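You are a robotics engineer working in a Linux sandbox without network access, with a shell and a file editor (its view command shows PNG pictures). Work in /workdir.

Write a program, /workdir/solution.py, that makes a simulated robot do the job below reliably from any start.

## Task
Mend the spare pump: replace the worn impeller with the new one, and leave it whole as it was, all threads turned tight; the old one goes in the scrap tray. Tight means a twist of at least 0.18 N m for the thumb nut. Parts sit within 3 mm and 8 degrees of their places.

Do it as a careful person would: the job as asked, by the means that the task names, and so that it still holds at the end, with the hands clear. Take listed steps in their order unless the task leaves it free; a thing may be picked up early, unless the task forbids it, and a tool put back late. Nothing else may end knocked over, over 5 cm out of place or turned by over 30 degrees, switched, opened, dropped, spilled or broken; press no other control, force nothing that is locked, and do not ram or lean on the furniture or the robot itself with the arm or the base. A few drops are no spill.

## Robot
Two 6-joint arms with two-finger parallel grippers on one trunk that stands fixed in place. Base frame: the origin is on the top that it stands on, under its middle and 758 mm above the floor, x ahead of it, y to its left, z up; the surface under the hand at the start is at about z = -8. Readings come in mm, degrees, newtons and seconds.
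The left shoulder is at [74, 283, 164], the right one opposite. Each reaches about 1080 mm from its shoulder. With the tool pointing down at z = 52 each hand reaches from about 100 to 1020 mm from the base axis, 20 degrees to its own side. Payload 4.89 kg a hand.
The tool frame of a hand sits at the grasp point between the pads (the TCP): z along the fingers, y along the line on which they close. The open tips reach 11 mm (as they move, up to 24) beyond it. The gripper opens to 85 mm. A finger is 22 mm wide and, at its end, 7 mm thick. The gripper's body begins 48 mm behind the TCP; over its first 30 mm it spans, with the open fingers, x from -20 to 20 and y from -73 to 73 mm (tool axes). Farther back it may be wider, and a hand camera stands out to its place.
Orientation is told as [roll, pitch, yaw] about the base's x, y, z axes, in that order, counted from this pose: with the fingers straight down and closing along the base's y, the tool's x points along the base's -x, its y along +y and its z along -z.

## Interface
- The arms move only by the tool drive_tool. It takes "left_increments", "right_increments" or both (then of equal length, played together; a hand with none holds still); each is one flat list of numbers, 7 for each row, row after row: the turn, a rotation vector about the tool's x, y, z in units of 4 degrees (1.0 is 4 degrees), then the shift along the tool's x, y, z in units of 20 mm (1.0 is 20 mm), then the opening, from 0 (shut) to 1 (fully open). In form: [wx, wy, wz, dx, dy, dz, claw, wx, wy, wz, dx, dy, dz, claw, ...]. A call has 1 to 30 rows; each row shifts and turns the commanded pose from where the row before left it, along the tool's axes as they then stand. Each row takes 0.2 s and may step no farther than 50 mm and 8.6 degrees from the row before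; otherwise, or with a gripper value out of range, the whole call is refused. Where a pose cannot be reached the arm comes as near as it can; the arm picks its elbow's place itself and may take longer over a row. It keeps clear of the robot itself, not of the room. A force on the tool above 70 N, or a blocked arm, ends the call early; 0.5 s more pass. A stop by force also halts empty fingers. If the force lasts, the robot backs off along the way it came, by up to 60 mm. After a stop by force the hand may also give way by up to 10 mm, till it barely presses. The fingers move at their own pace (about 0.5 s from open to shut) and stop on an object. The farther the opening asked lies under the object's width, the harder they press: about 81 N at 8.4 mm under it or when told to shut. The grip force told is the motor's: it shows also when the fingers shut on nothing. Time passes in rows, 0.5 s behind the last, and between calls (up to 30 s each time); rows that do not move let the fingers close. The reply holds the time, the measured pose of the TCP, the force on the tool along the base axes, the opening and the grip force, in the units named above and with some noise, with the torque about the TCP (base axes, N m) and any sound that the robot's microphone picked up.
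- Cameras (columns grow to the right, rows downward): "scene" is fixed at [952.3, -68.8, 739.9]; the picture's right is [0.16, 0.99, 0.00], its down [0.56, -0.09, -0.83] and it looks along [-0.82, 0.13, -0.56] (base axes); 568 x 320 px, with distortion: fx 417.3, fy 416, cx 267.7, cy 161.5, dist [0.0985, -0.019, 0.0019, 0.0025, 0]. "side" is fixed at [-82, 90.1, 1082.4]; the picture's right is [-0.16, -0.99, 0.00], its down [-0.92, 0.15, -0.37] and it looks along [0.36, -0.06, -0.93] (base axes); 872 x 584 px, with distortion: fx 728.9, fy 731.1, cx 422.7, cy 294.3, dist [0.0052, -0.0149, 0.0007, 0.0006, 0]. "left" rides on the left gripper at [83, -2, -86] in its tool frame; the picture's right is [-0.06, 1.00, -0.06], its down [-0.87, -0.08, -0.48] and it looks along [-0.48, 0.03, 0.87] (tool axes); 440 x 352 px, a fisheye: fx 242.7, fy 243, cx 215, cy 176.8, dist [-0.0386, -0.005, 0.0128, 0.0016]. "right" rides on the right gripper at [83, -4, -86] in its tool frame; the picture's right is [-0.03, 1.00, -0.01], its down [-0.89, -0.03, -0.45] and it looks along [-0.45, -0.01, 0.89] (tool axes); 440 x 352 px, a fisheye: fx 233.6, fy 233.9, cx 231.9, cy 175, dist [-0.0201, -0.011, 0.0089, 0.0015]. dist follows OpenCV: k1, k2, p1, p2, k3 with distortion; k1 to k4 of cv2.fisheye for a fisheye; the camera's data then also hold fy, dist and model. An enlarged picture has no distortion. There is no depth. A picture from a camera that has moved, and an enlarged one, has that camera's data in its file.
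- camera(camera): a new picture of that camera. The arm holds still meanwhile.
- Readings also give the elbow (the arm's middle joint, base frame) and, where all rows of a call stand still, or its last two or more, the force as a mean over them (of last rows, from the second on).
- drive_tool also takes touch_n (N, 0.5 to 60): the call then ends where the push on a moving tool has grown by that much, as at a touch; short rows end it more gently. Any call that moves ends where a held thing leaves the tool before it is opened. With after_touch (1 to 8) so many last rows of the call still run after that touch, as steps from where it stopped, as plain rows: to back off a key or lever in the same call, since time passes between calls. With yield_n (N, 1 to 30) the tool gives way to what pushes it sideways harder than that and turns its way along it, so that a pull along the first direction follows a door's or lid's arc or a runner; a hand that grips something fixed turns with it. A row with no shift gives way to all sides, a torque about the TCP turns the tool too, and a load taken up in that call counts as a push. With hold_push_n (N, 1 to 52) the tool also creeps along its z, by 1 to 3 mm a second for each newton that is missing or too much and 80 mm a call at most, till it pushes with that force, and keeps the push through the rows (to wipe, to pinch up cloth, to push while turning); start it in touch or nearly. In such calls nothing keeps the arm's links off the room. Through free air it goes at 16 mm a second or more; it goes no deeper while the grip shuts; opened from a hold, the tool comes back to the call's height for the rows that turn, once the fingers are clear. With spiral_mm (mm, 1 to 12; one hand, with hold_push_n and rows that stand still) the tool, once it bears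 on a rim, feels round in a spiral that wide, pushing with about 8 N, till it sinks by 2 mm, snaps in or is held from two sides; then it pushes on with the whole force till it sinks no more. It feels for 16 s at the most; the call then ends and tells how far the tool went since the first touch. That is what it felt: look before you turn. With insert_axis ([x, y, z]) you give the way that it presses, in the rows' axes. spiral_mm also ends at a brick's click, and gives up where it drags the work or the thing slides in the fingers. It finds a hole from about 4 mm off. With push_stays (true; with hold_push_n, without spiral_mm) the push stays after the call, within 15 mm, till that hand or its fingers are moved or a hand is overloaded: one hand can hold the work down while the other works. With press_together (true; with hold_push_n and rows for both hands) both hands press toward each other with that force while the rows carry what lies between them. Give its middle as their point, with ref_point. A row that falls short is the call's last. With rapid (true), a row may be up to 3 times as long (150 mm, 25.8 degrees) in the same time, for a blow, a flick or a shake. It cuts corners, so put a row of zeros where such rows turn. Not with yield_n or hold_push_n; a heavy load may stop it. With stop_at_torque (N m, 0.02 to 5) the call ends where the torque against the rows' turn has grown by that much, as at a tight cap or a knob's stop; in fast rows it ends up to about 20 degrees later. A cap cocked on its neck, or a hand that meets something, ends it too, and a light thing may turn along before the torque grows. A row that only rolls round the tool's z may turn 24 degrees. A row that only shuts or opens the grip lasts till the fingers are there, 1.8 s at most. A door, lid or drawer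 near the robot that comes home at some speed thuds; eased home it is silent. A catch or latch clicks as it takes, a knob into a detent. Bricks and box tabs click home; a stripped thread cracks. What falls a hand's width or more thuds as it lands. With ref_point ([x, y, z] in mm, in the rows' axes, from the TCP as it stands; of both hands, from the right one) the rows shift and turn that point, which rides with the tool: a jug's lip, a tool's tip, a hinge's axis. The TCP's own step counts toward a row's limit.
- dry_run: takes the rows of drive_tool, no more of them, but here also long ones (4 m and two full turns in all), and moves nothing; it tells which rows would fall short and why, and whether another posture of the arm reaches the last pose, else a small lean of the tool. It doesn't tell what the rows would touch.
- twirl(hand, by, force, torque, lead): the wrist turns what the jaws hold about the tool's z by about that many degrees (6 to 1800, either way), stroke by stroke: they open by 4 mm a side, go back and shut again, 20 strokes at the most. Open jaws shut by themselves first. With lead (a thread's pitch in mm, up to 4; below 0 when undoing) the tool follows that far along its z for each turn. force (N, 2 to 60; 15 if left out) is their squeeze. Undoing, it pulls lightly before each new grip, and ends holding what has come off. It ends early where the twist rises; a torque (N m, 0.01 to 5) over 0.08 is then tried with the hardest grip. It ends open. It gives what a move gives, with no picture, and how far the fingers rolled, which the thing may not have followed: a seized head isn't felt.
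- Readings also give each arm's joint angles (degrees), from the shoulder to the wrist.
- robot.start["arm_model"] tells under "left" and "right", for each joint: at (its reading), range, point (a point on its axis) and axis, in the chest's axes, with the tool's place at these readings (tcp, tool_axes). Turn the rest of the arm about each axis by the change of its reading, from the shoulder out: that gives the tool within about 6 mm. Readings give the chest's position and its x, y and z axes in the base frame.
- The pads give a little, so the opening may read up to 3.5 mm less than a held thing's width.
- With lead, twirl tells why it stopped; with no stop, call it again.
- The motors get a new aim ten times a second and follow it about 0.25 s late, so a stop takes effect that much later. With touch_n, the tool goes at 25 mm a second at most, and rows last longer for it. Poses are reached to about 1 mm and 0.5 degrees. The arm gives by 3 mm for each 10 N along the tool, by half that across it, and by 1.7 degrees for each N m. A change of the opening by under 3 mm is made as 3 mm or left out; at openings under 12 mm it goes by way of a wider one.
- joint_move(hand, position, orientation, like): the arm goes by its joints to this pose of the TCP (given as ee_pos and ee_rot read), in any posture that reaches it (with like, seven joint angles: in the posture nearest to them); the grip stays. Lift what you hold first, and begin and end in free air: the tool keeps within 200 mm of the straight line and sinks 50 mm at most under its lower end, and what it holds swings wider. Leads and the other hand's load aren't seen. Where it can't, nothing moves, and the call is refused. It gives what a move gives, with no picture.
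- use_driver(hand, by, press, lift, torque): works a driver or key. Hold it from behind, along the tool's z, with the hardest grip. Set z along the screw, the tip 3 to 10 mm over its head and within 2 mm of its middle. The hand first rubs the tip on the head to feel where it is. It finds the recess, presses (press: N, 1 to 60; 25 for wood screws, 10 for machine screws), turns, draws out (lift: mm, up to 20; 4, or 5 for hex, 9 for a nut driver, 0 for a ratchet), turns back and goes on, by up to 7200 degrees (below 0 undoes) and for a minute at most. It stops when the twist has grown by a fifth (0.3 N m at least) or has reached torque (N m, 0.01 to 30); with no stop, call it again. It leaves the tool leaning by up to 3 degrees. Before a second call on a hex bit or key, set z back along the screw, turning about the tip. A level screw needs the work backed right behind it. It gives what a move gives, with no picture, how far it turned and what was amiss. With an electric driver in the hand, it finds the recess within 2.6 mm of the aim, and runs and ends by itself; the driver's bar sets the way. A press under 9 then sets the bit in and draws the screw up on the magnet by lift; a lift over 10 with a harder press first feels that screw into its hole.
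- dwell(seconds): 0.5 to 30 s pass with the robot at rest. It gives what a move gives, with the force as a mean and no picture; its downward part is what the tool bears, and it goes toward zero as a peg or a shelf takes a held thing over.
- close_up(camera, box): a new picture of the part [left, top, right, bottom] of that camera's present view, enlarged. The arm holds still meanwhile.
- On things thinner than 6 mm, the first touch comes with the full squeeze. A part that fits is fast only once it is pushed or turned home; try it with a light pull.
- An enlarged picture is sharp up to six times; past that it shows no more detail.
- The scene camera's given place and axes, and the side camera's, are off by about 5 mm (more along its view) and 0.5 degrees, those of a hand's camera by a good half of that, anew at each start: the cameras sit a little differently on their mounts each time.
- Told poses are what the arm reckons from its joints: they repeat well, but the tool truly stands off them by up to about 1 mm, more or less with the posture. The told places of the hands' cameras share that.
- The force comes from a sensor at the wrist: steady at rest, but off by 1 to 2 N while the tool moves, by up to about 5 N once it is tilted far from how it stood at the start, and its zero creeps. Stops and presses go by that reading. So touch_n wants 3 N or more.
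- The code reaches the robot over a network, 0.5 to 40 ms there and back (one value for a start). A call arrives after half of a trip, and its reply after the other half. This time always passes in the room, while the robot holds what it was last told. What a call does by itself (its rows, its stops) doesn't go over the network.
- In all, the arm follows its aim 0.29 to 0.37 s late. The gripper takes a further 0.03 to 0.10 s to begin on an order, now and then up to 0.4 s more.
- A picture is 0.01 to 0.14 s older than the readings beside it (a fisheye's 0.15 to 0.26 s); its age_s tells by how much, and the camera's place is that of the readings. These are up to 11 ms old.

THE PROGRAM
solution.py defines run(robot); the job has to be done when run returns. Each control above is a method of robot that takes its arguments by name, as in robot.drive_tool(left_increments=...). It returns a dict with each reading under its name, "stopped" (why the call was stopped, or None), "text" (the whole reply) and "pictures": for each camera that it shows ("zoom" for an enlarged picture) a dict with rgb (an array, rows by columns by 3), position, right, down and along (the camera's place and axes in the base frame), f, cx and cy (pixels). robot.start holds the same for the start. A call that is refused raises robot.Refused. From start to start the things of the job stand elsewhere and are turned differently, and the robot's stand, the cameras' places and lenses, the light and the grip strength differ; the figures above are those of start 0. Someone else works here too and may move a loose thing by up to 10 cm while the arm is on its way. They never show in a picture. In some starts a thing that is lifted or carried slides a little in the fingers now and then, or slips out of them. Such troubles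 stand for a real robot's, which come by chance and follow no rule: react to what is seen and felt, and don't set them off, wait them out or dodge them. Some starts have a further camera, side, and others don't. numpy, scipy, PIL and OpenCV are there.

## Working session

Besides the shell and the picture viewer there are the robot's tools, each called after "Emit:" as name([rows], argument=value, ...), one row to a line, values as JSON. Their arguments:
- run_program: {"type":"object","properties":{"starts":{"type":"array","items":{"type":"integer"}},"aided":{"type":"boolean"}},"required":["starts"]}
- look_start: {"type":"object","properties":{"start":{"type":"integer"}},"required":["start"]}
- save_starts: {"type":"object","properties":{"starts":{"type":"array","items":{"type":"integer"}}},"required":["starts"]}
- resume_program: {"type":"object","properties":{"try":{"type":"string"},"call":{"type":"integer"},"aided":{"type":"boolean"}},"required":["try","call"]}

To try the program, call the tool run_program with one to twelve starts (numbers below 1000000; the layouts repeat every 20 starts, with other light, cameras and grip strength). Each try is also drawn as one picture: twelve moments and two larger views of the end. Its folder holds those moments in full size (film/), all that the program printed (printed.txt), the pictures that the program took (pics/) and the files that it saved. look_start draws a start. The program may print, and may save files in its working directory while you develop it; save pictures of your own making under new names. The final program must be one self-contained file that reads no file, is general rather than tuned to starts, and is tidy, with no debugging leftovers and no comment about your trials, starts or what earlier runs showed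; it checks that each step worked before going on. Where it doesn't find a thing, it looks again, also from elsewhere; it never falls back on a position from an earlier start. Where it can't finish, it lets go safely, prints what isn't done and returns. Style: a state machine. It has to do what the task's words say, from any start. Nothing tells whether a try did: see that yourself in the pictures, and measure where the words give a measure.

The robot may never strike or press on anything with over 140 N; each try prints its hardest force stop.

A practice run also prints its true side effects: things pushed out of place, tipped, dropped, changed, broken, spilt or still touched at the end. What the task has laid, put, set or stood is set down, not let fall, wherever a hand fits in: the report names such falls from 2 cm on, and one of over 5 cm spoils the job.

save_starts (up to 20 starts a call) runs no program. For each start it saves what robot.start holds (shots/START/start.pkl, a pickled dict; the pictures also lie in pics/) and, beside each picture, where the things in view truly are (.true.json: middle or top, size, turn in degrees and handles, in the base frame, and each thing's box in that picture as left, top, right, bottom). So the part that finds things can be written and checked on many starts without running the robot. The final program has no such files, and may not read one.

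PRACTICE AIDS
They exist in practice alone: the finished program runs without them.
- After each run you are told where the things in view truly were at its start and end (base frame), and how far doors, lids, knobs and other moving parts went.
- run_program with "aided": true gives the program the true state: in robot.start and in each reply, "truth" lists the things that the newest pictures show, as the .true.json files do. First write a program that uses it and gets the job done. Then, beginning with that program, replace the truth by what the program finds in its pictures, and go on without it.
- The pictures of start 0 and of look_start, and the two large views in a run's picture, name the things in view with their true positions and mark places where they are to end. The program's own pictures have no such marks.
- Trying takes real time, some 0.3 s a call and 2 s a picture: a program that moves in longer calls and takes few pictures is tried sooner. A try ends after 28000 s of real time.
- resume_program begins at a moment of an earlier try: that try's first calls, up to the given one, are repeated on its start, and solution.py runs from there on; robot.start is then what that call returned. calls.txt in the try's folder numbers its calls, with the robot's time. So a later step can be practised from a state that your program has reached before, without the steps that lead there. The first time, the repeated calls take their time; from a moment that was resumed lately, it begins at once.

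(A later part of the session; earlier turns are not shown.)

```bash
cd /workdir && sed -n 1,470p src/f_job.py
```

```text
# ---------------------------------------------------------------- the job

TRAVEL_Z = 215.0         # above the board: whatever is held clears the pump
LOOSE_TOP = 54.0         # above the board: no loose part is taller
CLUTTER_TOP = 250.0      # above the board: nothing that stands near it is taller
FREE_MARGIN = 75.0       # round the board
LOOKOUTS = ((290, 0, 410), (330, 150, 400), (330, -150, 400), (400, 0, 430))
GOOD_FIT = 0.6           # share of a body's edges that has to be found in place
SURE_FIT = 0.72          # from this share on, no better match is looked for
FAIR_FIT = 0.5           # the same for a loose part, which may have toppled
LEANS = (-33, 49)        # how far the hand can pitch close to the board, with its camera below and above
PROPPED = (14, 30, 70, 110, 150, 166)  # tilts at which a part that leans on something is looked for
FINGER_ROOM = 13.0       # how much wider than a part the fingers open
LIGHT_GRIP = 4.5         # how far under a nut's width the fingers are driven to spin it
PRESS = 4.5              # how far the arm is sprung down on a nut to keep the pump from turning with it
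NEARLY_DOWN = 1.1        # from this far above their seats, the nuts are turned in turns
SEATED = 2.0             # a part that stops farther above its seat than this is not on it
TIGHT = 0.28             # N m
WORN_TINT = 0.28         # how much less yellow than the new impeller the worn one is
MOST_SETBACKS = 10       # for each part


def impeller_tint(view, body, screens):
    """How yellow, as against rust red, the impeller's disc looks."""
    own = lattice(18, 1.5)
    points = body.to_world(own[np.linalg.norm(own, axis=1) > 11] + 10 * UP)
    pixels = view.project(points)
    pixels = pixels[view.shows(pixels) & ~view.hidden(points, screens)]
    if len(pixels) < 20:
        raise Trouble("too little of the impeller shows")
    red, green, blue = view.colours(pixels)
    return float(np.median(2 * green - red - blue))


class Job:
    def __init__(self, robot):
        self.arm, self.other_arm = Arm(robot, "left"), Arm(robot, "right")
        self.board, self.board_z = None, 0.0
        self.foot = self.tray = self.overview = None
        self.brassy = []               # places where the new impeller may lie
        self.parts = pump_parts()      # what belongs on the foot
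        self.nuts = self.parts[-2:]
        self.fitted = len(self.parts)  # how many of the parts are on it
        self.keep = 0                  # how many of them may stay there
        self.spare = Part(STAGE_IMPELLER, None)
        self.loose = [self.spare]      # what lies on the board or is in the hand
        self.worn = None
        self.part = self.spare         # what is being worked on
        self.held = None               # its body in the frame of the hand
        self.jaws = 0.0                # its width between the pads

    # ------------------------------------------------------------ what is where

    @property
    def stack(self):
        return self.parts[:self.fitted]

    @property
    def pump(self):
        return assembled(self.foot, self.stack)

    def in_hand(self):
        return [self.held.out_of(self.arm.tcp, self.arm.axes)] if self.held else []

    def gripping(self):
        return -4.0 < self.arm.width - self.jaws < 3.5 and self.arm.read("grasp_force") > 8

    def seated(self, part):
        return Body(part.kind.shape, self.foot.to_world(part.seat) + part.slack * UP, self.foot.axes, self.foot.scale)

    def floor_at(self, point):
        """The height of the first surface under the point."""
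        if apart(point, self.tray.origin) < 48:
            return self.board_z + TRAY_FLOOR
        plates = [(self.seated(part), HEAD_PLATE) for part in self.stack if part.kind is PUMP_HEAD]
        for body, plate in (*plates, (self.foot, FOOT_PLATE)):
            own = body.to_own(point)
            if plate.outline.depth(own[:2]) > 0 and own[2] > plate.low - 1:
                return body.on_axis(plate.high)[2]
        return self.board_z - (BOARD_THICKNESS if self.board.depth(point[:2]) < -8 else 0)

    def resting(self, kind, point, yaw, tilt=0.0, roll=0.0):
        """A body of that kind with its middle over the point, on whatever is under it."""
        body = Body(kind.shape, np.zeros(3), spun(yaw) @ turned([0, tilt, 0]) @ spun(roll), self.foot.scale)
        return body.moved(at_height(point - body.middle, self.floor_at(point) - body.lowest))

    def surroundings(self, part):
        return [*self.pump.whole, self.tray, *(other.body for other in self.loose if other is not part and other.body)]

    def clearances(self, part, poses, width):
        """For each pose the least gap between all but the part and the hand, open round that width, on its way down."""
        balls = np.array([self.arm.balls(pose, width + FINGER_ROOM) for pose in poses])
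        way = balls[..., :3] + np.multiply.outer((0, 20, 40, 60), UP)[:, None, None]
        gaps = distance(self.surroundings(part), way).min(0)
        unknown = np.maximum(self.board.depth(balls[..., :2]) + FREE_MARGIN, balls[..., 2] - self.board_z - CLUTTER_TOP)
        return np.minimum(gaps - balls[..., 3], 10 + (unknown - balls[..., 3]) / 2).min(1)

    def width_of(self, part):
        return part.kind.width * self.foot.scale[0]

    def grip_point(self, part, body):
        return body.on_axis(part.kind.tips) + tip_reach(self.width_of(part)) * UP

    def waist_pose(self, kind, body, yaw, pitch):
        """The pose that has the leaning hand's fingertips just past the part's waist, and off the floor."""
        _, across, along = tool_axes(yaw, pitch).T
        waist = body.middle if abs(across @ body.axes[:, 2]) > 0.7 else body.on_axis(kind.waist)
        tips = waist + 0.2 * kind.girth * along
        tips[2] = max(tips[2], body.lowest + 1.5 + 11 * np.linalg.norm(along[:2]))
        return self.arm.unwound(tips - tip_reach(kind.girth) * along, yaw, pitch)

    def pump_yaw(self):
        """The hand's yaw for work on the shaft: the fingers close across the line of the tie rods."""
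        middle = self.arm.middle_yaw(self.foot.origin)
        return middle + wrap(self.foot.yaw - middle, 180)

    def grasp(self, part, body):
        """The pose and width for taking a loose part, or None. The hand leans for one that has toppled or is hemmed in."""
        arm, kind = self.arm, part.kind
        if kind.neck and 60 < body.tilt < 140:
            kind = replace(kind, girth=kind.neck[0], waist=kind.neck[1])
        if 20 < body.tilt < 160:
            yaws = [bearing(body.axes[:, 2]) + turn for turn in (0, 180)]
        else:
            yaws = body.yaw + self.pump_yaw() - self.foot.yaw + kind.facing + np.arange(0, 360, kind.symmetry or 15)
        if body.tilt < 20:
            poses = [arm.unwound(self.grip_point(part, body), yaw) for yaw in yaws]
            plans = [(poses[:1] if kind.same_way else poses, kind.width), (poses, kind.width)]
            plans += [([self.waist_pose(kind, body, yaw, pitch) for yaw in yaws], kind.girth) for pitch in (15, 30, 45)]
        else:
            plans = [([self.waist_pose(kind, body, yaw, pitch) for yaw in yaws
                       if pitch * (heading(yaw) @ body.axes[:, 2]) > -5], kind.girth) for pitch in (*LEANS, -20, 30, -10, 0)]
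        if abs(body.tilt - 90) < 12:
            plans.append(([self.waist_pose(kind, body, yaw + 90, 0) for yaw in yaws], kind.shape.height))
        found = []
        for poses, width in plans:
            poses = list(filter(arm.reaches, poses))
            if poses:
                gaps = np.minimum(self.clearances(part, poses, width), 22)
                best = np.argmax(gaps + [2 * (abs(pose[1] - arm.yaw) < 10) - 0.01 * abs(pose[1] - arm.yaw) for pose in poses])
                found.append((gaps[best], poses[best], width * self.foot.scale[0]))
                if gaps[best] > 2:
                    break
        return max(found, key=first)[1:] if found else None

    def righting_pitch(self):
        """The pitch of the hand that stands the held part as nearly upright as the hand can."""
        axis = self.held.axes[:, 2]
        pitches = np.arange(LEANS[0], LEANS[1] + 1.0) if abs(axis[1]) < 0.7 else [0.0]
        return max(pitches, key=lambda pitch: tool_axes(0, pitch)[2] @ axis)

    def setting_pose(self, spot, yaw):
        """The pose that has the held part, righted, with its lowest point at the spot's height and its middle over it."""
        pitch = self.righting_pitch()
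        body = self.held.out_of(np.zeros(3), tool_axes(yaw, pitch))
        return spot - at_height(body.middle, body.lowest), yaw, pitch

    def fitting_yaw(self):
        """The hand's yaw for work on the shaft that has the held part the way round that it was."""
        yaw = self.pump_yaw()
        other_way = self.arm.unwound(self.foot.top, yaw + 180)
        backwards = tool_axes(yaw) @ self.held.axes[:, 0] @ self.foot.axes[:, 0] < 0
        return other_way[1] if backwards and self.part.kind.same_way and self.arm.reaches(other_way) else yaw

    def offer_pose(self, height, yaw):
        """The pose, near that yaw, that has the held part in line with its seat and at that height of the pump."""
        axes, period = tool_axes(yaw), self.part.kind.symmetry
        axes = turned(np.degrees(np.cross(axes @ self.held.axes[:, 2], UP))) @ axes
        if period:
            axes = spun(wrap(self.foot.yaw - bearing(axes @ self.held.axes[:, 0]), period)) @ axes
        return (self.foot.to_world([*self.part.seat[:2], height]) - axes @ self.held.origin, *tool_angles(axes, yaw))

    def above_seat(self):
        return self.in_hand()[0].origin[2] - self.foot.to_world(self.part.seat)[2]

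    def free_spot(self, part, avoid, pitch=0.0):
        """A place on the board near the pump with room for the part and the hand; and the hand's yaw there."""
        arm, kind, others = self.arm, part.kind, self.surroundings(part)
        spots = at_height(self.foot.origin, self.board_z) + lattice(440, 10 if abs(pitch) < 8 else 25)
        room = np.min([distance(others, spots + 5 * UP), *(np.linalg.norm((spots - point)[:, :2], axis=1) - 45 for point in avoid)], 0)
        room, edge = room - kind.girth / 2, self.board.depth(spots[:, :2]) - kind.girth / 2
        near, far = (np.linalg.norm((spots - either.base)[:, :2], axis=1) for either in (arm, self.other_arm))
        cost = (np.linalg.norm(spots - self.foot.origin, axis=1) + np.maximum(340 - near, 0) + 10 * np.maximum(22 - edge, 0)
                + 2 * np.maximum(60 - edge, 0) + 10 * np.maximum(48 + (kind.radius - kind.girth / 2) / 2 - room, 0))
        carried = self.held.out_of(np.zeros(3), tool_axes(0, pitch)) if self.held else self.resting(kind, spots[0], 0.0)
        outline = carried.to_world(kind.shape.rims[::12, 0]) - at_height(carried.middle, carried.lowest)
        usable, found = np.flatnonzero((room > 12) & (edge > 0) & (near > WRIST_NEAR + 10) & (far > 200)), []
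        for spot in spots[usable[np.argsort(cost[usable])]][:200]:
            body = self.resting(kind, spot, 0.0)
            poses = [self.waist_pose(kind, body, arm.middle_yaw(spot) + turn, pitch)
                     for turn in sorted(range(-165, 181, 15), key=abs)]
            poses = list(filter(arm.reaches, poses))
            if poses:
                outlines = spot + np.array([outline @ spun(pose[1]).T for pose in poses])
                gaps = np.minimum(self.clearances(part, poses, kind.girth), distance(others, outlines).min(1) - 8)
                best = np.minimum(gaps, 18).argmax()
                found.append((gaps[best], spot, poses[best][1]))
                if gaps[best] >= 18:
                    break
        if not found or max(found, key=first)[0] < 0:
            raise Trouble(f"the board has no room for the {kind.name}")
        return max(found, key=first)[1:]

    # ------------------------------------------------------------ moving

    def travel(self, point, *angles, opening=None):
        """Go up, across with the hand upright, and feel the way down to a pose."""
        arm, safe = self.arm, max(self.board_z + TRAVEL_Z, point[2])
        low = point[2] < safe - 25
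        here, there = (at_height(arm.tcp, max(safe, arm.tcp[2])), *arm.angles), (at_height(point, safe), *angles)
        poses = [here] if arm.tcp[2] < safe - 5 else []
        poses += [arm.upright(pose) for pose in (here, there) if apart(arm.upright(pose)[0], pose[0]) > 35]
        poses += [(at_height(point, arm.tcp[2]), *angles)] if arm.tcp[2] > safe + 5 and not poses else []
        arm.move(*poses, there if low else (point, *angles), opening=opening, rest=2)
        if low and arm.feel_to((point, *angles), touch=12, step=10.0, rest=1) > 4:
            raise Trouble(f"the hand was stopped on its way down: {arm.reply['stopped']}")

    def touch_height(self, point, yaw, highest, lowest):
        """The height of the surface under the point, felt with the shut fingertips."""
        reach = tip_reach(0)
        self.travel(at_height(point, highest + reach), yaw, opening=0)
        if self.arm.feel_to((at_height(point, lowest + reach), yaw), touch=4, step=2.5) < 1.5:
            raise Trouble("the fingertips found nothing to touch")
        z = self.arm.tcp[2] - reach
        self.arm.shift(20 * UP, step=20)
        return z

    def grip(self, pose, width):
        """From above it, take the part."""
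        arm, name, self.jaws = self.arm, self.part.kind.name, width
        if arm.feel_to(pose, touch=8) > 3:
            raise Trouble(f"the fingers met something on their way to the {name}")
        arm.set_opening(0, rest=2)
        LOG("  grip", arm.tcp - pose[0], arm.force, arm.width - width, arm.read("grasp_force"))
        if not self.gripping():
            raise Trouble(f"the fingers did not close on the {name}")

    def let_go(self):
        arm = self.arm
        self.held = None
        if arm.drive(arm.still(2, self.jaws + FINGER_ROOM) + arm.shifting(45 * UP)):
            raise Trouble(f"the fingers did not come clear of the {self.part.kind.name}")

    def put_down(self, spot, yaw):
        """Set the held part on the spot; False, with the part still held, if something is in the way."""
        arm, part = self.arm, self.part
        self.travel(*self.setting_pose(spot + LOOSE_TOP * UP, yaw))
        self.look_in_hand()
        if arm.feel_to(self.setting_pose(spot + 10 * UP, yaw), touch=6) < 3:
            arm.feel_to(self.setting_pose(spot - 14 * UP, yaw), touch=4, step=2.5)
        self.require_hold()
        part.body = self.in_hand()[0]
        LOG("  put", spot, part.body.lowest - spot[2], part.body.tilt, arm.angles)
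        if part.body.lowest - spot[2] > 7:
            return False
        self.let_go()
        return True

    def require_hold(self):
        if not self.gripping():
            raise Trouble(f"the {self.part.kind.name} slipped out of the fingers")

    def take_off(self, body):
        """Note that the topmost part, at that place, now goes with the hand."""
        self.held = body.into(self.arm.tcp, self.arm.axes)
        self.fitted -= 1
        self.loose.append(self.part)

    def leave_on(self):
        """Note that the held part now belongs to the pump."""
        self.held = None
        self.fitted += 1
        self.loose.remove(self.part)

    def draw_off(self):
        """Work the held part up and off the shaft or the rods, never pulling hard enough to lift the pump."""
        arm, part, up = self.arm, self.part, self.foot.axes[:, 2]
        clear = (part.kind.entry - part.seat[2]) * self.foot.scale[2] + 6
        for attempt in range(6):
            rise = clear + 2 - self.above_seat()
            if rise < 2 or not arm.drive(arm.swaying(rise * up, part.kind.play, 0.8 if attempt else 1.3), touch_n=13):
                return
            self.require_hold()
            LOG("  STUCK", self.above_seat(), arm.force, arm.read("torque"))
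            arm.drive(arm.swaying((0.3 * min(arm.force[2], 0) - 0.3) * up, 1.8 * part.kind.play, 0.5) + arm.still(2))
            if arm.force[2] < -14:
                break
        arm.drive(arm.still(6), hold_push_n=2)
        self.leave_on()
        self.keep = min(self.keep, self.fitted - 1)
        raise Trouble(f"the {part.kind.name} is stuck")

    def take_nut(self, turn):
        """Grip a nut on its rod, with the wrist that far from its middle; returns the force and twist felt before."""
        arm, nut = self.arm, self.part
        point = self.grip_point(nut, self.seated(nut))
        yaw = arm.middle_yaw(point) + turn
        self.travel(point + 24 * UP, yaw, opening=self.width_of(nut) + FINGER_ROOM)
        idle = arm.force[2], arm.twist
        self.grip((point, yaw), self.width_of(nut))
        return idle

    def next_grip(self, turn):
        """Rows that open the fingers, wind the wrist to that far from its middle and take the nut lightly."""
        arm, width = self.arm, self.jaws
        return (arm.still(1, width + 9) + arm.rolling(arm.middle_yaw(arm.tcp) + turn - arm.yaw)
                + arm.still(1) + arm.still(1, width - LIGHT_GRIP))

    def wring(self, angle):
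        """Turn the gripped nut slowly by a few degrees; returns how far the pump turned along."""
        arm = self.arm
        arm.drive(arm.rolling(angle, 2.5), stop_at_torque=1.2)
        rod = self.seated(self.part).origin
        view = arm.look_at(rod, 85)

        def swung(numbers):
            return self.pump.out_of(rod - spun(numbers[0]) @ rod + [*numbers[1:], 0.0], spun(numbers[0]))

        turns = np.linspace(0, angle, 9)
        turn = max(turns, key=lambda turn: scan([view], [swung([turn, 0, 0])], lattice(1, 1), 0.6)[0][0])
        numbers, share = fit([view], lambda n: swung(n + [turn, 0, 0]).whole, [1.5, 0.5, 0.5], (1.0, 0.6))
        LOG("  wring", round(arm.twist, 2), round(turn + numbers[0], 1), share, arm.force, arm.tcp[2])
        self.foot = swung([turn + numbers[0], 0, 0])
        return turn + numbers[0]

    def feel_slack(self, nut):
        """Touch the nut's top to learn how far it still is from its seat."""
        top = self.seated(nut).top
        nut.slack += self.touch_height(top, self.pump_yaw(), top[2] + 8, top[2] - 10) - top[2]
        LOG("  slack", nut.slack)

    # ------------------------------------------------------------ looking

    def lookouts(self):
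        for point in LOOKOUTS:
            self.travel(np.array(point, float), 0.0)
            yield self.arm.look()

    def look_from(self, pose, point, radius):
        self.travel(*pose, opening=None if self.held else FULL_OPENING)
        return self.arm.look_at(point, radius)

    def look_down_on(self, point, radius, above):
        """A picture with the camera straight over the point, or as near to that as the arm gets."""
        arm = self.arm
        outward = heading(bearing(point - arm.base))
        eye = at_height(arm.base, point[2] + above) + np.clip(apart(point, arm.base), WRIST_NEAR - 30, WRIST_FAR) * outward
        yaws = (arm.middle_yaw(eye) + turn for turn in (0, 50, 100))
        return self.look_from(max(((eye + CAMERA_OFFSET * heading(yaw), yaw) for yaw in yaws), key=arm.reaches), point, radius)

    def spot_pump(self, view, sizes):
        """The foot's rough place, from a blue thing in the view and a closer look at it; or None."""
        for point in Chart(view, self.board_z + 50).blue_things(self.board)[:3]:
            above = self.look_down_on(at_height(point, self.board_z + 120), 105, 115)
            guesses = [assembled(Body(FOOT, at_height(point, self.board_z), spun(yaw), size), self.stack)
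                       for yaw in range(0, 180, 6) for size in sizes]
            score, foot = scan([above], guesses, lattice(42, 3), 2.5, self.in_hand())[0]
            if score > 0.14:
                return foot, above
        return None, None

    def ring_of_views(self):
        centre = self.foot.on_axis(NUT_SEAT)
        return [self.look_from((centre + 82 * UP, self.arm.middle_yaw(centre) + turn), centre, 74) for turn in (-120, 0, 120)]

    def calibrate(self, above, ring, height):
        """Fit to the views the camera's mount, the pump's place and size, the nuts' heights and how the head is cocked."""
        rough = [assembled(Body(FOOT, at_height(self.foot.origin, self.board_z), spun(self.foot.yaw + turn),
                                sized(wide, height / PUMP_TOP)), self.stack)
                 for turn in (-3, 0, 3) for wide in np.arange(0.88, 1.13, 0.04)]
        seen = [scan([view.mount(np.zeros(6))], rough, lattice(16, 1.5), 1.5)[0][1] for view in ring]
        origin, wide = np.mean([body.origin for body in seen], 0), np.mean([body.scale[0] for body in seen])
        yaw = bearing(sum(body.axes[:, 0] for body in seen))
        lens = np.mean([(origin - body.origin) @ view.axes for view, body in zip(ring, seen)], 0)

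        def build(numbers):
            self.arm.mount_error = np.r_[lens, 0, 0, 0] + numbers[:6]
            for view in (above, *ring):
                view.mount(self.arm.mount_error)
            self.nuts[0].slack, self.nuts[1].slack = 1 + numbers[6:8]
            rock = math.radians(numbers[15])
            foot = Body(FOOT, origin + [*numbers[8:10], 0], turned(numbers[10:13]) @ spun(yaw),
                        sized(wide + numbers[13], (height - (BOWL_RADIUS + 11) * abs(rock)) / PUMP_TOP + numbers[14]))
            *below, head, first_nut, second_nut = assembled(foot, self.stack).whole
            head = head.moved(foot.axes @ [HEAD.height / 2 * rock, 0, BOWL_RADIUS * abs(rock)], numbers[15] * foot.axes[:, 1])
            return [*below, head, first_nut, second_nut]

        spread = [2.5, 2.5, 5, 0.4, 0.4, 0.4, 1.5, 1.5, 2, 2, 0.2, 0.2, 2, 0.04, 0.002, 1.5]
        numbers, share = fit([above, *ring], build, spread, (4, 2.5, 1.6, 1.0, 0.6))
        self.foot = build(numbers)[0]
        LOG("calib", share, self.foot.origin, self.foot.yaw, self.foot.tilt, self.foot.scale[1:] * 100, self.arm.mount_error, 1 + numbers[6:8], numbers[15], height); [SHOW(view, build(numbers)) for view in (above, *ring)]
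        if share < 0.7:
            raise Trouble("the views of the pump do not agree")

    def view_pump(self, yaw):
        """A picture of the pump from over it, or from beside it where the held head is in the way."""
        aside = CAMERA_OFFSET if self.held and self.part.kind is PUMP_HEAD else 0
        top = self.seated(self.stack[-1]).top[2] if self.stack else self.foot.on_axis(STAGE_SEATS[0])[2]
        return self.look_from((self.foot.on_axis(NUT_SEAT) + 90 * UP + aside * heading(yaw), yaw),
                              at_height(self.foot.origin, top - 10), 78)

    def opposite_views(self):
        return [self.view_pump(self.arm.middle_yaw(self.foot.origin) + turn) for turn in (-90, 90)]

    def fit_pump(self, views):
        """The foot as the views show it near its last place, or None. The topmost part may sit askew, or the next lie on it."""
        for count, unsure in ((self.fitted, 0), (max(self.fitted - 1, 0), 1), (self.fitted + 1, 0), (self.fitted, 1)):
            screens = [*self.in_hand(), *map(self.seated, self.parts[count:count + unsure])]
            guesses = [assembled(self.foot, self.parts[:count]).moved(turn=turn * UP) for turn in (-6, -3, 0, 3, 6)]
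            guess = scan(views, guesses, lattice(8, 1.0), 1.0, screens)[0][1]
            share, foot = settle(views, guess, [2, 2, 0.3, 0.01, 0.01, 3], screens)
            LOG("  pump", count, share, foot.origin - self.foot.origin, wrap(foot.yaw - self.foot.yaw)); SHOW(views[-1], foot.whole, screens)
            if share > GOOD_FIT:
                return foot
        return None

    def check_pump(self, turn=0.0):
        """Look whether the pump stands where it stood, and find it again if not; returns the last picture."""
        view = self.view_pump(self.pump_yaw() + turn)
        foot = self.fit_pump([view])
        if foot and apart(foot.origin, self.foot.origin) < 0.8 and abs(wrap(foot.yaw - self.foot.yaw)) < 0.6:
            return view
        foot = foot or next(filter(None, (self.spot_pump(view, [self.foot.scale])[0] for view in self.lookouts())), None)
        if foot is None:
            raise Trouble("the pump is not to be found")
        self.foot = replace(self.foot, origin=at_height(foot.origin, self.board_z),
                            axes=self.foot.axes @ spun(wrap(foot.yaw - self.foot.yaw, 180)))
        views = self.opposite_views()
        foot = self.fit_pump(views)
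        if foot is None:
            raise Trouble("the pump does not look as it should")
        self.foot = replace(foot, origin=at_height(foot.origin, self.board_z))
        return views[-1]

    def find_on_pump(self, part, view):
        """The part's body if the view shows it on its seat, or askew anywhere above that; else None."""
        seated = self.seated(part)
        screens = assembled(self.foot, [other for other in self.stack if other is not part]).whole
        share, body = settle([view], seated, [0.5, 0.5, 0.2, 0.1, 0.1, 3 if part.kind.symmetry else 0.01], screens)
        LOG("  on pump", share, body.origin - seated.origin, wrap(body.yaw - seated.yaw))
        if share > GOOD_FIT:
            return body
        heights = np.arange(-part.slack, part.kind.entry - part.seat[2] + 2, 1.5)
        shifts = np.vstack([lattice(3, 1.5) + z * UP for z in heights])
        guesses = [seated.moved(turn=tilt) for tilt in lattice(5, 5)]
        share, body = max((settle([view], guess, [2, 2, 2, 4, 4, 3 if part.kind.symmetry else 0.01], screens)
                           for _, guess in scan([view], guesses, shifts, 1.0, screens)[:3]), key=first)
        LOG("  askew", share, body.origin - seated.origin, body.tilt); SHOW(view, [body], screens)
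        return body if share > GOOD_FIT else None

    def look_in_hand(self):
        """See how the part sits in the fingers now."""
        self.require_hold()
        arm, kind, body, screens = self.arm, self.part.kind, self.in_hand()[0], self.pump.whole
        view = arm.look_at(body.middle, min(kind.radius, 55) + 16)
        spin = 2 if kind.symmetry else 0.01
        share, seen = settle([view], body, [1, 1, 0.3, 0.3, 0.3, spin], screens)
        guesses = [body.moved(turn=tilt * arm.axes[:, 1]) for tilt in range(-24, 25, 6)]
        slid_share, slid = max((settle([view], guess, [1.5, 1.5, 1.5, 3, 3, 2 * spin], screens) for _, guess in
                                scan([view], guesses, lattice(12, 1.0)[:, [0, 2, 1]] @ arm.axes.T, 0.6, screens)[:2]),
                               key=first)
        LOG("  in hand", share, (seen.origin - body.origin) @ arm.axes, seen.tilt, wrap(seen.yaw - body.yaw), "slid", slid_share, (slid.origin - body.origin) @ arm.axes, slid.tilt, "w", arm.width - self.jaws)
        if slid_share > share + 0.1:
            seen = slid; LOG("  SLID")
        SHOW(view, [seen], screens)
        self.held = seen.into(arm.tcp, arm.axes)

    def recognise(self, part, view, point, leans=()):
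        """The best match for the part near the point, upright, toppled or propped at one of the leans.
```

```bash
cd /workdir && sed -n 471,940p src/f_job.py
```

```text
        Returns the share of its edges that was found, and its body.
        """
        kind, screens = part.kind, self.surroundings(part)
        rolls, shifts = np.arange(0, kind.symmetry or 1, 5) - kind.symmetry / 2, lattice(23, 1.0)

        def match(guess, spread):
            share, body = settle([view], guess, spread, screens)
            return share * (1 - 0.6 * view.hidden(body.to_world(body.shape.rims[::4, 0]), screens).mean()), body

        matches = []
        for tilt, turn in ((0, 0), *kind.rests, *itertools.product(leans, {turn for _, turn in kind.rests})):
            if tilt % 180 == 0:
                guesses = [self.resting(kind, point, part.body.yaw + roll, tilt) for roll in rolls]
                guesses = scan([view], guesses, shifts, 0.8, screens)
                matches += [match(guess, [2, 2, 0.4, 0.01, 0.01, 4 if kind.symmetry else 0.01]) for _, guess in guesses[:2]]
            elif max(map(first, matches)) < SURE_FIT:
                yaws, sway = np.arange(0, 360, min(12, 320 // kind.radius)), 5 if tilt in leans else 0.1
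                guesses = scan([view], [self.resting(kind, point, yaw, tilt, turn) for yaw in yaws], shifts, 0.6)
                rough = [settle([view], guess, [2, 2, 0.1, sway, sway, 8], reaches=(1.6, 0.8)) for _, guess in guesses[:16]]
                for _, guess in sorted(rough, key=first, reverse=True)[:3]:
                    rolled = [guess.moved(turn=roll * guess.axes[:, 2]) for roll in rolls]
                    matches.append(match(scan([view], rolled, lattice(0, 1), 0.5)[0][1], [2, 2, 1, 2 + sway, 2 + sway, 6]))
        share, body = max(matches, key=first)
        if kind is STAGE_IMPELLER and self.worn and share > FAIR_FIT:
            rusty = impeller_tint(view, body, screens) < self.worn.tint + 0.6 * WORN_TINT; LOG("  rusty", rusty, impeller_tint(view, body, screens) - self.worn.tint)
            share *= rusty == (part is self.worn)
        LOG("  recognise", share, body.middle, body.yaw, body.tilt, sorted({(round(b.tilt / 5) * 5, round(100 * s)) for s, b in matches if s > share - .15 > .3 and abs(b.tilt - body.tilt) > 9})); SHOW(view, [body], screens)
        return share, body

    def look_closely(self, part, body):
        """Hover over the body; if the part is there, note how it lies and return the picture of it, else None."""
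        kind, grasp = part.kind, self.grasp(part, body)
        if grasp is None:
            return None
        (point, *angles), width = grasp
        self.travel(point + (kind.shape.height - kind.tips + 38) * UP, *angles, opening=width + FINGER_ROOM + 12)
        view = self.arm.look_at(body.middle, kind.radius + 24)
        share, seen = self.recognise(part, view, body.middle, [body.tilt] if 5 < body.tilt < 175 else [])
        if share < FAIR_FIT or self.grasp(part, seen) is None:
            return None
        part.body = seen
        return view

    def sightings(self, part, tries, leans):
        """Bodies that look like the part from above: on the pump's head, round its last place, then all along the board."""
        if part in self.nuts:
            for point in self.foot.to_world([(x, 0, NUT_SEAT + 8) for x in (-30, 30)]):
                share, body = self.recognise(part, self.look_down_on(point, 40, 90), point)
                if share > FAIR_FIT:
                    yield body
        last, corners = part.body.middle, self.board.corners
        ends = max(((corners[k] + corners[k + 1], corners[k - 1] + corners[k - 2]) for k in (0, 1)), key=lambda pair: apart(*pair))
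        stations = [(ends[0] * share + ends[1] * (1 - share)) / 2 for share in (0.2, 0.5, 0.8)]
        for station in [last, *sorted(stations, key=lambda station: apart(station, last))]:
            view = self.look_down_on(at_height(station, self.board_z), 210, TRAVEL_Z + 30)
            points = Chart(view, self.board_z + 10).odd_things(self.board, self.surroundings(part))
            LOG("  search", station, np.round(points)[:, :2].astype(int).tolist() if points else None); SHOW(view, self.surroundings(part))
            points.sort(key=lambda point: apart(point, last) - 3 * min(self.board.depth(point[:2]), 0))
            matches = []
            for point in points[:tries]:
                matches.append(self.recognise(part, self.arm.look_at(point, part.kind.radius + 30), point, leans))
                if matches[-1][0] > SURE_FIT:
                    break
            yield from (body for share, body in sorted(matches, key=first, reverse=True)
                        if share > (FAIR_FIT if self.board.depth(body.middle[:2]) > -10 else GOOD_FIT) - 0.05)

    def search(self, part):
        """Find a part that is not where it was and hover over it; returns the picture of it."""
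        for body in itertools.chain(self.sightings(part, 6, ()), self.sightings(part, 4, PROPPED)):
            view = self.look_closely(part, body)
            if view:
                return view
        raise Trouble(f"the {part.kind.name} is not to be found")

    def spot_tray(self, view):
        for point, yaw in Chart(view, self.board_z + 20).red_boxes(self.board)[:1]:
            self.tray = Body(TRAY, at_height(point, self.board_z), spun(yaw), np.ones(3))
            LOG("  tray", point, yaw); SHOW(view, [])
            return True
        return False

    def find_tray(self):
        last = self.tray.origin
        views = itertools.chain([self.look_from((last + TRAVEL_Z * UP, self.arm.middle_yaw(last)), last, 170)], self.lookouts())
        if not any(map(self.spot_tray, views)):
            raise Trouble("the scrap tray is not to be found")

    # ------------------------------------------------------------ the states; each returns the next one

    def clear_way(self):
        """Swing the other arm round to its far side."""
        arm = self.other_arm
        start, radius = bearing(arm.tcp - arm.base), apart(arm.tcp, arm.base)
        twist = arm.yaw - arm.middle_yaw(arm.tcp)
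        poses = []
        for share in np.linspace(0, 1, 24):
            point = arm.base + (radius + (540 - radius) * share) * heading(start + (-120 - start) * share)
            poses.append((at_height(point, 430), arm.middle_yaw(point) + twist * (1 - share)))
        if arm.drive(arm.rows(*arm.legs(poses), step=90, turn=20), rapid=True):
            raise Trouble("the right arm met something on its way aside")
        return self.survey

    def survey(self):
        """Find the board, the scrap tray and the pump from high up."""
        for view in self.lookouts():
            self.board = Chart(view, self.board_z).board() or self.board
            if self.board and self.spot_tray(view):
                self.brassy = Chart(view, self.board_z + 15).yellow_things(self.board)
                self.foot, self.overview = self.spot_pump(view, [sized(0.95, 0.97), sized(1.03, 1.06)])
                if self.foot:
                    return self.measure
        raise Trouble("the board, the pump or the scrap tray is not to be seen")

    def measure(self):
        """Feel the heights of the pump and the board, and look at the pump from all round."""
        centre = self.foot.origin
        top = self.touch_height(centre, self.pump_yaw(), 175, 110)
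        spot, yaw = self.free_spot(self.nuts[0], self.brassy)
        self.board_z = self.touch_height(spot, yaw, LOOSE_TOP, -20)
        self.calibrate(self.overview, self.ring_of_views(), top - self.board_z)
        self.overview = None
        return self.inspect_spare

    def inspect_spare(self):
        """Find the new impeller and learn its colour."""
        hint = max(self.brassy, key=lambda point: apart(point, self.foot.origin), default=self.foot.origin)
        self.spare.body = self.resting(STAGE_IMPELLER, hint, 0.0)
        view = self.search(self.spare)
        self.spare.tint = impeller_tint(view, self.spare.body, [self.spare.body])
        return self.choose

    def choose(self):
        """Decide from what is where what has to be done next."""
        if self.part.setbacks > MOST_SETBACKS:
            return self.give_up
        if self.spare.tint is None:
            return self.survey
        if self.worn in self.loose and self.worn in self.parts:
            self.part = self.worn
            return self.fetch
        if self.fitted > self.keep:
            self.part = self.stack[-1]
            if self.part.kind is STAGE_IMPELLER and self.part.tint is None:
                return self.examine
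            return self.unscrew if self.part in self.nuts else self.lift_off
        self.keep = len(self.parts)
        for nut in self.nuts:
            if nut in self.stack and nut.slack > NEARLY_DOWN and not nut.holds:
                self.part = nut
                return self.run_down
        if self.fitted < len(self.parts):
            self.part = self.parts[self.fitted]
            return self.fetch
        slack = [nut for nut in self.nuts if nut.holds < 2]
        if slack:
            self.part = max(slack, key=lambda nut: nut.slack)
            return self.tighten
        return self.verify

    def unscrew(self):
        """Crack the nut loose, then turn it stroke by stroke till a light pull meets no thread."""
        arm, nut, swing = self.arm, self.part, self.arm.wrist_range - 2
        self.check_pump()
        idle, _ = self.take_nut(-swing)
        arm.shift(-PRESS * UP)
        dragged = sum(self.wring(8) for _ in range(1 + 2 * nut.holds))
        arm.shift(PRESS * UP)
        if dragged > 5 + 5 * nut.holds:
            raise Trouble("the pump turns along with a thumb nut")
        for either in self.nuts:
            either.holds = min(either.holds, 1) if either is not nut else 0
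        while nut.slack < 20:
            turn = arm.middle_yaw(arm.tcp) + swing - arm.yaw
            if arm.drive(arm.rolling(turn, lead=PITCH) + arm.shifting(2.5 * UP) + arm.still(2)):
                raise Trouble("the hand was stopped while it turned a thumb nut")
            nut.slack += PITCH * turn / 360
            if idle - arm.force[2] < 2.8:
                arm.set_opening(0)
                stopped = arm.shift(16 * UP, step=4, touch_n=6)
                LOG("  off", nut.slack, stopped)
                if stopped and self.gripping():
                    break
                self.take_off(self.seated(nut).moved(18.5 * UP))
                return self.set_aside
            arm.drive(arm.shifting(-2.5 * UP) + self.next_grip(-swing))
        raise Trouble("a thumb nut does not come off")

    def examine(self):
        """Look at the bared impeller from two sides, for glare pales it; settle which is worn once the colours tell."""
        part = self.part
        self.check_pump()
        part.tint = max(impeller_tint(view, self.seated(part), self.pump.whole) for view in self.opposite_views())
        LOG("  tint", part.tint, self.spare.tint)
        if part.tint < self.spare.tint - WORN_TINT or part is self.parts[0]:
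            self.worn = min((seen for seen in self.parts if seen.tint is not None), key=lambda seen: seen.tint)
            self.keep = min(self.fitted, self.parts.index(self.worn))
        return self.choose

    def lift_off(self):
        """Draw the topmost part off the rods or the shaft."""
        arm, part = self.arm, self.part
        view = self.check_pump(0 if part.kind is PUMP_HEAD else 25)
        body, seen = self.seated(part), self.find_on_pump(part, view)
        if seen and np.linalg.norm(seen.origin - body.origin) > 1.5:
            body = seen
        point, yaw = self.grip_point(part, body), self.pump_yaw() + part.kind.facing
        clear = max(self.foot.top[2], body.top[2]) + 32
        self.travel(at_height(point, clear), yaw, opening=self.width_of(part) + FINGER_ROOM)
        self.grip((point, yaw), self.width_of(part))
        self.take_off(body)
        self.draw_off()
        return self.discard if part is self.worn else self.set_aside

    def set_aside(self):
        """Set the held part on a free place of the board, as nearly upright as the hand can."""
        part, taken = self.part, []
        for _ in range(3):
            spot, yaw = self.free_spot(part, taken, self.righting_pitch())
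            if self.put_down(spot, yaw):
                return self.choose
            taken.append(spot)
        raise Trouble(f"wherever the {part.kind.name} was to stand, something was in the way")

    def discard(self):
        """Stand the worn impeller in the scrap tray, and look whether it is in."""
        self.find_tray()
        spot = self.tray.origin + TRAY_FLOOR * UP
        poses = [self.setting_pose(spot, self.arm.middle_yaw(spot) + turn) for turn in sorted(range(-150, 151, 15), key=abs)]
        yaw = poses[np.minimum(self.clearances(self.worn, poses, self.jaws), 14).argmax()][1]
        if not self.put_down(spot, yaw):
            raise Trouble("the worn impeller did not reach the floor of the tray")
        self.find_tray()
        share, body = self.recognise(self.worn, self.arm.look_at(self.tray.origin, 55), self.tray.origin)
        if share < FAIR_FIT or apart(body.middle, self.tray.origin) > 30:
            raise Trouble("the worn impeller is not in the tray")
        self.worn.body = body
        self.spare.seat = self.worn.seat
        self.parts[self.parts.index(self.worn)] = self.spare
        return self.choose

    def fetch(self):
        """Pick the part up from the board. One that takes a leaning hand is first stood up where there is room."""
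        arm, part = self.arm, self.part
        if not self.look_closely(part, part.body):
            self.search(part)
        (point, yaw, pitch), width = self.grasp(part, part.body)
        near = abs(yaw - arm.yaw) < 20 and abs(pitch - arm.angles[1]) < 5
        if near:
            arm.move((at_height(point, arm.tcp[2]), yaw, pitch), opening=width + FINGER_ROOM)
        else:
            self.travel(at_height(point, arm.tcp[2]), yaw, pitch, opening=width + FINGER_ROOM)
        self.grip((point, yaw, pitch), width)
        self.held = part.body.into(arm.tcp, arm.axes)
        if pitch or part.body.tilt > 20:
            part.setbacks += 1
            return self.set_aside
        if part is self.worn:
            return self.discard
        return self.start_thread if part in self.nuts else self.fit_on

    def offer(self, yaw):
        """Bring the held part to just over the shaft or the rods."""
        entry = self.part.kind.entry
        self.travel(*self.offer_pose(entry + 22, yaw))
        self.look_in_hand()
        if np.linalg.norm(self.held.origin[:2]) > 3 or self.held.tilt < 176:
            raise Trouble(f"the {self.part.kind.name} has slid in the fingers")
        self.arm.move(self.offer_pose(entry + 7, yaw), rest=2)

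    def fit_on(self):
        """Lower the held part over the shaft or the rods and press it onto its seat."""
        arm, part = self.arm, self.part
        self.check_pump()
        self.offer(self.fitting_yaw())
        down = -self.foot.axes[:, 2]
        for attempt in range(4):
            if attempt or not arm.shift(17 * down, step=2.5, touch_n=5):
                arm.drive(arm.swaying((self.above_seat() + 8) * down, part.kind.play, 1.5), touch_n=16)
            self.require_hold()
            LOG("  lowered", arm.reply["stopped"], self.above_seat(), arm.force, arm.read("torque"))
            if self.above_seat() < 4:
                arm.drive(arm.still(6), hold_push_n=20)
                LOG("  pressed", self.above_seat(), arm.force, arm.read("torque"))
                arm.drive(arm.still(5), hold_push_n=1)
                if self.above_seat() < 1.8:
                    self.leave_on()
                    self.let_go()
                    return self.check_height if part.kind is PUMP_HEAD else self.choose
            if part.kind.symmetry and attempt != 1:
                sway = 12 if part.kind is STAGE_IMPELLER else 2
                for turn in (sway, -2 * sway, sway):
                    if arm.drive(arm.rolling(turn, sway / 8), hold_push_n=8, stop_at_torque=0.2):
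                        break
            else:
                arm.drive(arm.still(4), hold_push_n=10, spiral_mm=3)
            LOG("  WIGGLED", arm.reply["stopped"], self.above_seat())
        raise Trouble(f"the {part.kind.name} does not go onto its seat")

    def check_height(self):
        """Feel whether the pump is as tall as it was. No nut cocks the head now, so this also tells the nuts' seats."""
        top = self.foot.on_axis(PUMP_TOP)
        height = self.touch_height(top, self.pump_yaw(), top[2] + 10, top[2] - 10)
        LOG("  height", height - top[2])
        if height > top[2] + SEATED:
            self.keep = 0
            raise Trouble("the pump stands too tall: a part is not on its seat")
        self.foot = replace(self.foot, scale=sized(self.foot.scale[0], (height - self.board_z) / PUMP_TOP))
        return self.choose

    def start_thread(self):
        """Set the held nut on its rod and turn it till a light pull meets the thread."""
        arm, nut, swing = self.arm, self.part, self.arm.wrist_range - 2
        self.check_pump()
        self.offer(arm.middle_yaw(self.seated(nut).origin) + swing)
        idle = arm.force[2]
        arm.shift(-20 * UP, step=1.5, touch_n=4)
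        LOG("  nut touch", self.above_seat())
        for _ in range(2):
            slack = self.above_seat() - PITCH
            arm.drive(arm.rolling(-2 * swing, 14), hold_push_n=4, stop_at_torque=0.2)
            LOG("  first", arm.reply["stopped"], self.above_seat())
            arm.shift(4 * UP, rest=2)
            LOG("  pull", idle - arm.force[2], self.above_seat())
            self.require_hold()
            if idle - arm.force[2] > 2.8:
                arm.shift(-2.5 * UP)
                nut.slack = slack
                self.leave_on()
                self.let_go()
                return self.run_down
            arm.drive(arm.rolling(arm.middle_yaw(arm.tcp) + swing - arm.yaw) + arm.shifting(-2.5 * UP))
            arm.drive(arm.still(4), hold_push_n=5, spiral_mm=2)
            LOG("  SPIRAL", arm.reply["stopped"], self.above_seat())
        raise Trouble("a thumb nut does not take the thread")

    def run_down(self):
        """Spin the nut down to just short of the head, which one tight nut alone would cock."""
        arm, nut, swing = self.arm, self.part, self.arm.wrist_range - 2
        self.check_pump()
        self.feel_slack(nut)
        while nut.slack > NEARLY_DOWN:
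            before = nut.slack
            turn = 360 * 0.95 * (nut.slack - NEARLY_DOWN / 2) / PITCH
            strokes = math.ceil(turn / (2 * swing))
            self.take_nut(turn / strokes / 2)
            for stroke in range(strokes):
                if stroke:
                    arm.drive(self.next_grip(turn / strokes / 2))
                yaw = arm.yaw
                stopped = arm.drive(arm.rolling(-turn / strokes, lead=PITCH), stop_at_torque=0.18)
                nut.slack += PITCH * (arm.yaw - yaw) / 360
                if stopped:
                    LOG("  STOPPED", stopped, nut.slack)
                    break
            self.let_go()
            LOG("  reckoned", nut.slack)
            self.feel_slack(nut)
            if nut.slack > max(NEARLY_DOWN, before - 0.2):
                return self.jammed
        return self.choose

    def jammed(self):
        """The nut goes no farther. Well short of its seat it has to come off again, and so may the head."""
        nut = self.part
        if nut.slack < SEATED:
            return self.tighten
        self.keep = self.parts.index(nut) if nut.setbacks % 2 == 0 else len(self.parts) - 3
        raise Trouble("a thumb nut stops short of its seat")

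    def tighten(self):
        """Give the nut a quarter turn; where it bears on the head, go on till it holds the twist twice in a row."""
        arm, nut = self.arm, self.part
        self.check_pump()
        _, idle = self.take_nut(110)
        yaw, dragged = arm.yaw, 0.0
        if nut.holds or arm.drive(arm.rolling(-90, 6, lead=PITCH), stop_at_torque=0.15):
            LOG("  bears", arm.yaw - yaw, idle)
            arm.shift(-PRESS * UP)
            stroke = 3.5
            while yaw - arm.yaw < 220 and dragged < 2 and nut.holds < 2:
                dragged -= self.wring(-stroke)
                nut.holds = nut.holds + 1 + (dragged >= 2) if arm.twist - idle > TIGHT else 0
                stroke = 3.5 if arm.twist - idle > 0.8 * TIGHT else 7
            arm.drive(arm.rolling(1.5) + arm.shifting(PRESS / 2 * UP))
        turn = yaw - arm.yaw
        nut.slack -= PITCH * turn / 360
        LOG("  turned", turn, nut.holds)
        self.let_go()
        if turn > 20:
            other = self.nuts[nut is self.nuts[0]]
            other.holds = min(other.holds, 1)
        if dragged >= 2 and not nut.holds:
            raise Trouble("the pump turns along with a thumb nut")
        if nut.slack < -1.5 and not nut.holds:
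            raise Trouble("a thumb nut does not get tight")
        return self.choose

    def verify(self):
        """Look at the whole pump and feel whether both nuts are down."""
        self.check_pump()
        for self.part in self.nuts:
            self.feel_slack(self.part)
            if self.part.slack > SEATED:
                return self.jammed
        return self.retreat

    def recover(self):
        """After a trouble, get the hand into free air and see to what it holds or has lost."""
        arm, part = self.arm, self.part
        if self.held and not self.gripping():
            last = self.in_hand()[0]
            part.body, self.held = self.resting(part.kind, at_height(last.origin, self.board_z), last.yaw), None
        if not self.held:
            arm.set_opening(arm.width + 10)
        elif apart(self.in_hand()[0].origin, self.seated(part).origin) < 8:
            self.draw_off()
        arm.shift(max(self.board_z + TRAVEL_Z - arm.tcp[2], 0.0) * UP, touch_n=16)
        if self.held:
            return self.set_aside
        return self.find_lost if part in self.loose and self.spare.tint is not None else self.choose

    def find_lost(self):
        """Look for a part that has left the fingers: it may have fallen back onto the pump."""
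        part = self.part
        view = self.check_pump(25)
        if self.fitted < len(self.parts) and part is self.parts[self.fitted]:
            body = self.find_on_pump(part, view)
            if body:
                self.leave_on()
                self.keep = min(self.keep, self.fitted - 1)
                if part in self.nuts:
                    part.slack += body.origin[2] - self.seated(part).origin[2]
                return self.choose
        self.search(part)
        return self.choose

    def retreat(self):
        self.travel(np.array(LOOKOUTS[0], float), 0.0, opening=FULL_OPENING)
        return None

    def give_up(self):
        """Tell what is not done, and lower what the hand holds onto whatever is under it."""
        steps = {"the worn impeller is not in the scrap tray": self.spare in self.parts,
                 "the new impeller is not fitted": self.spare in self.stack,
                 "the pump is not whole": self.fitted == len(self.parts),
                 "the thumb nuts are not tight": all(nut.holds for nut in self.nuts)}
        print("Not done:", "; ".join(text for text, done in steps.items() if not done) or "the last check")
        if self.held:
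            self.arm.feel_to((at_height(self.arm.tcp, self.board_z), *self.arm.angles), touch=5)
        self.jaws = self.arm.width
        self.let_go()
        return self.retreat

    def step(self, state):
        """Run a state; returns the next one."""
        try:
            return state()
        except (Trouble, ArithmeticError, ValueError) as trouble:
            print(f"{state.__name__}: {trouble}"); LOG("TROUBLE", str(trouble) if isinstance(trouble, Trouble) else __import__("traceback").format_exc())
        if state in (self.give_up, self.retreat):
            return None
        self.part.setbacks += 1
        return self.recover if self.part.setbacks <= MOST_SETBACKS + 2 else self.give_up
```

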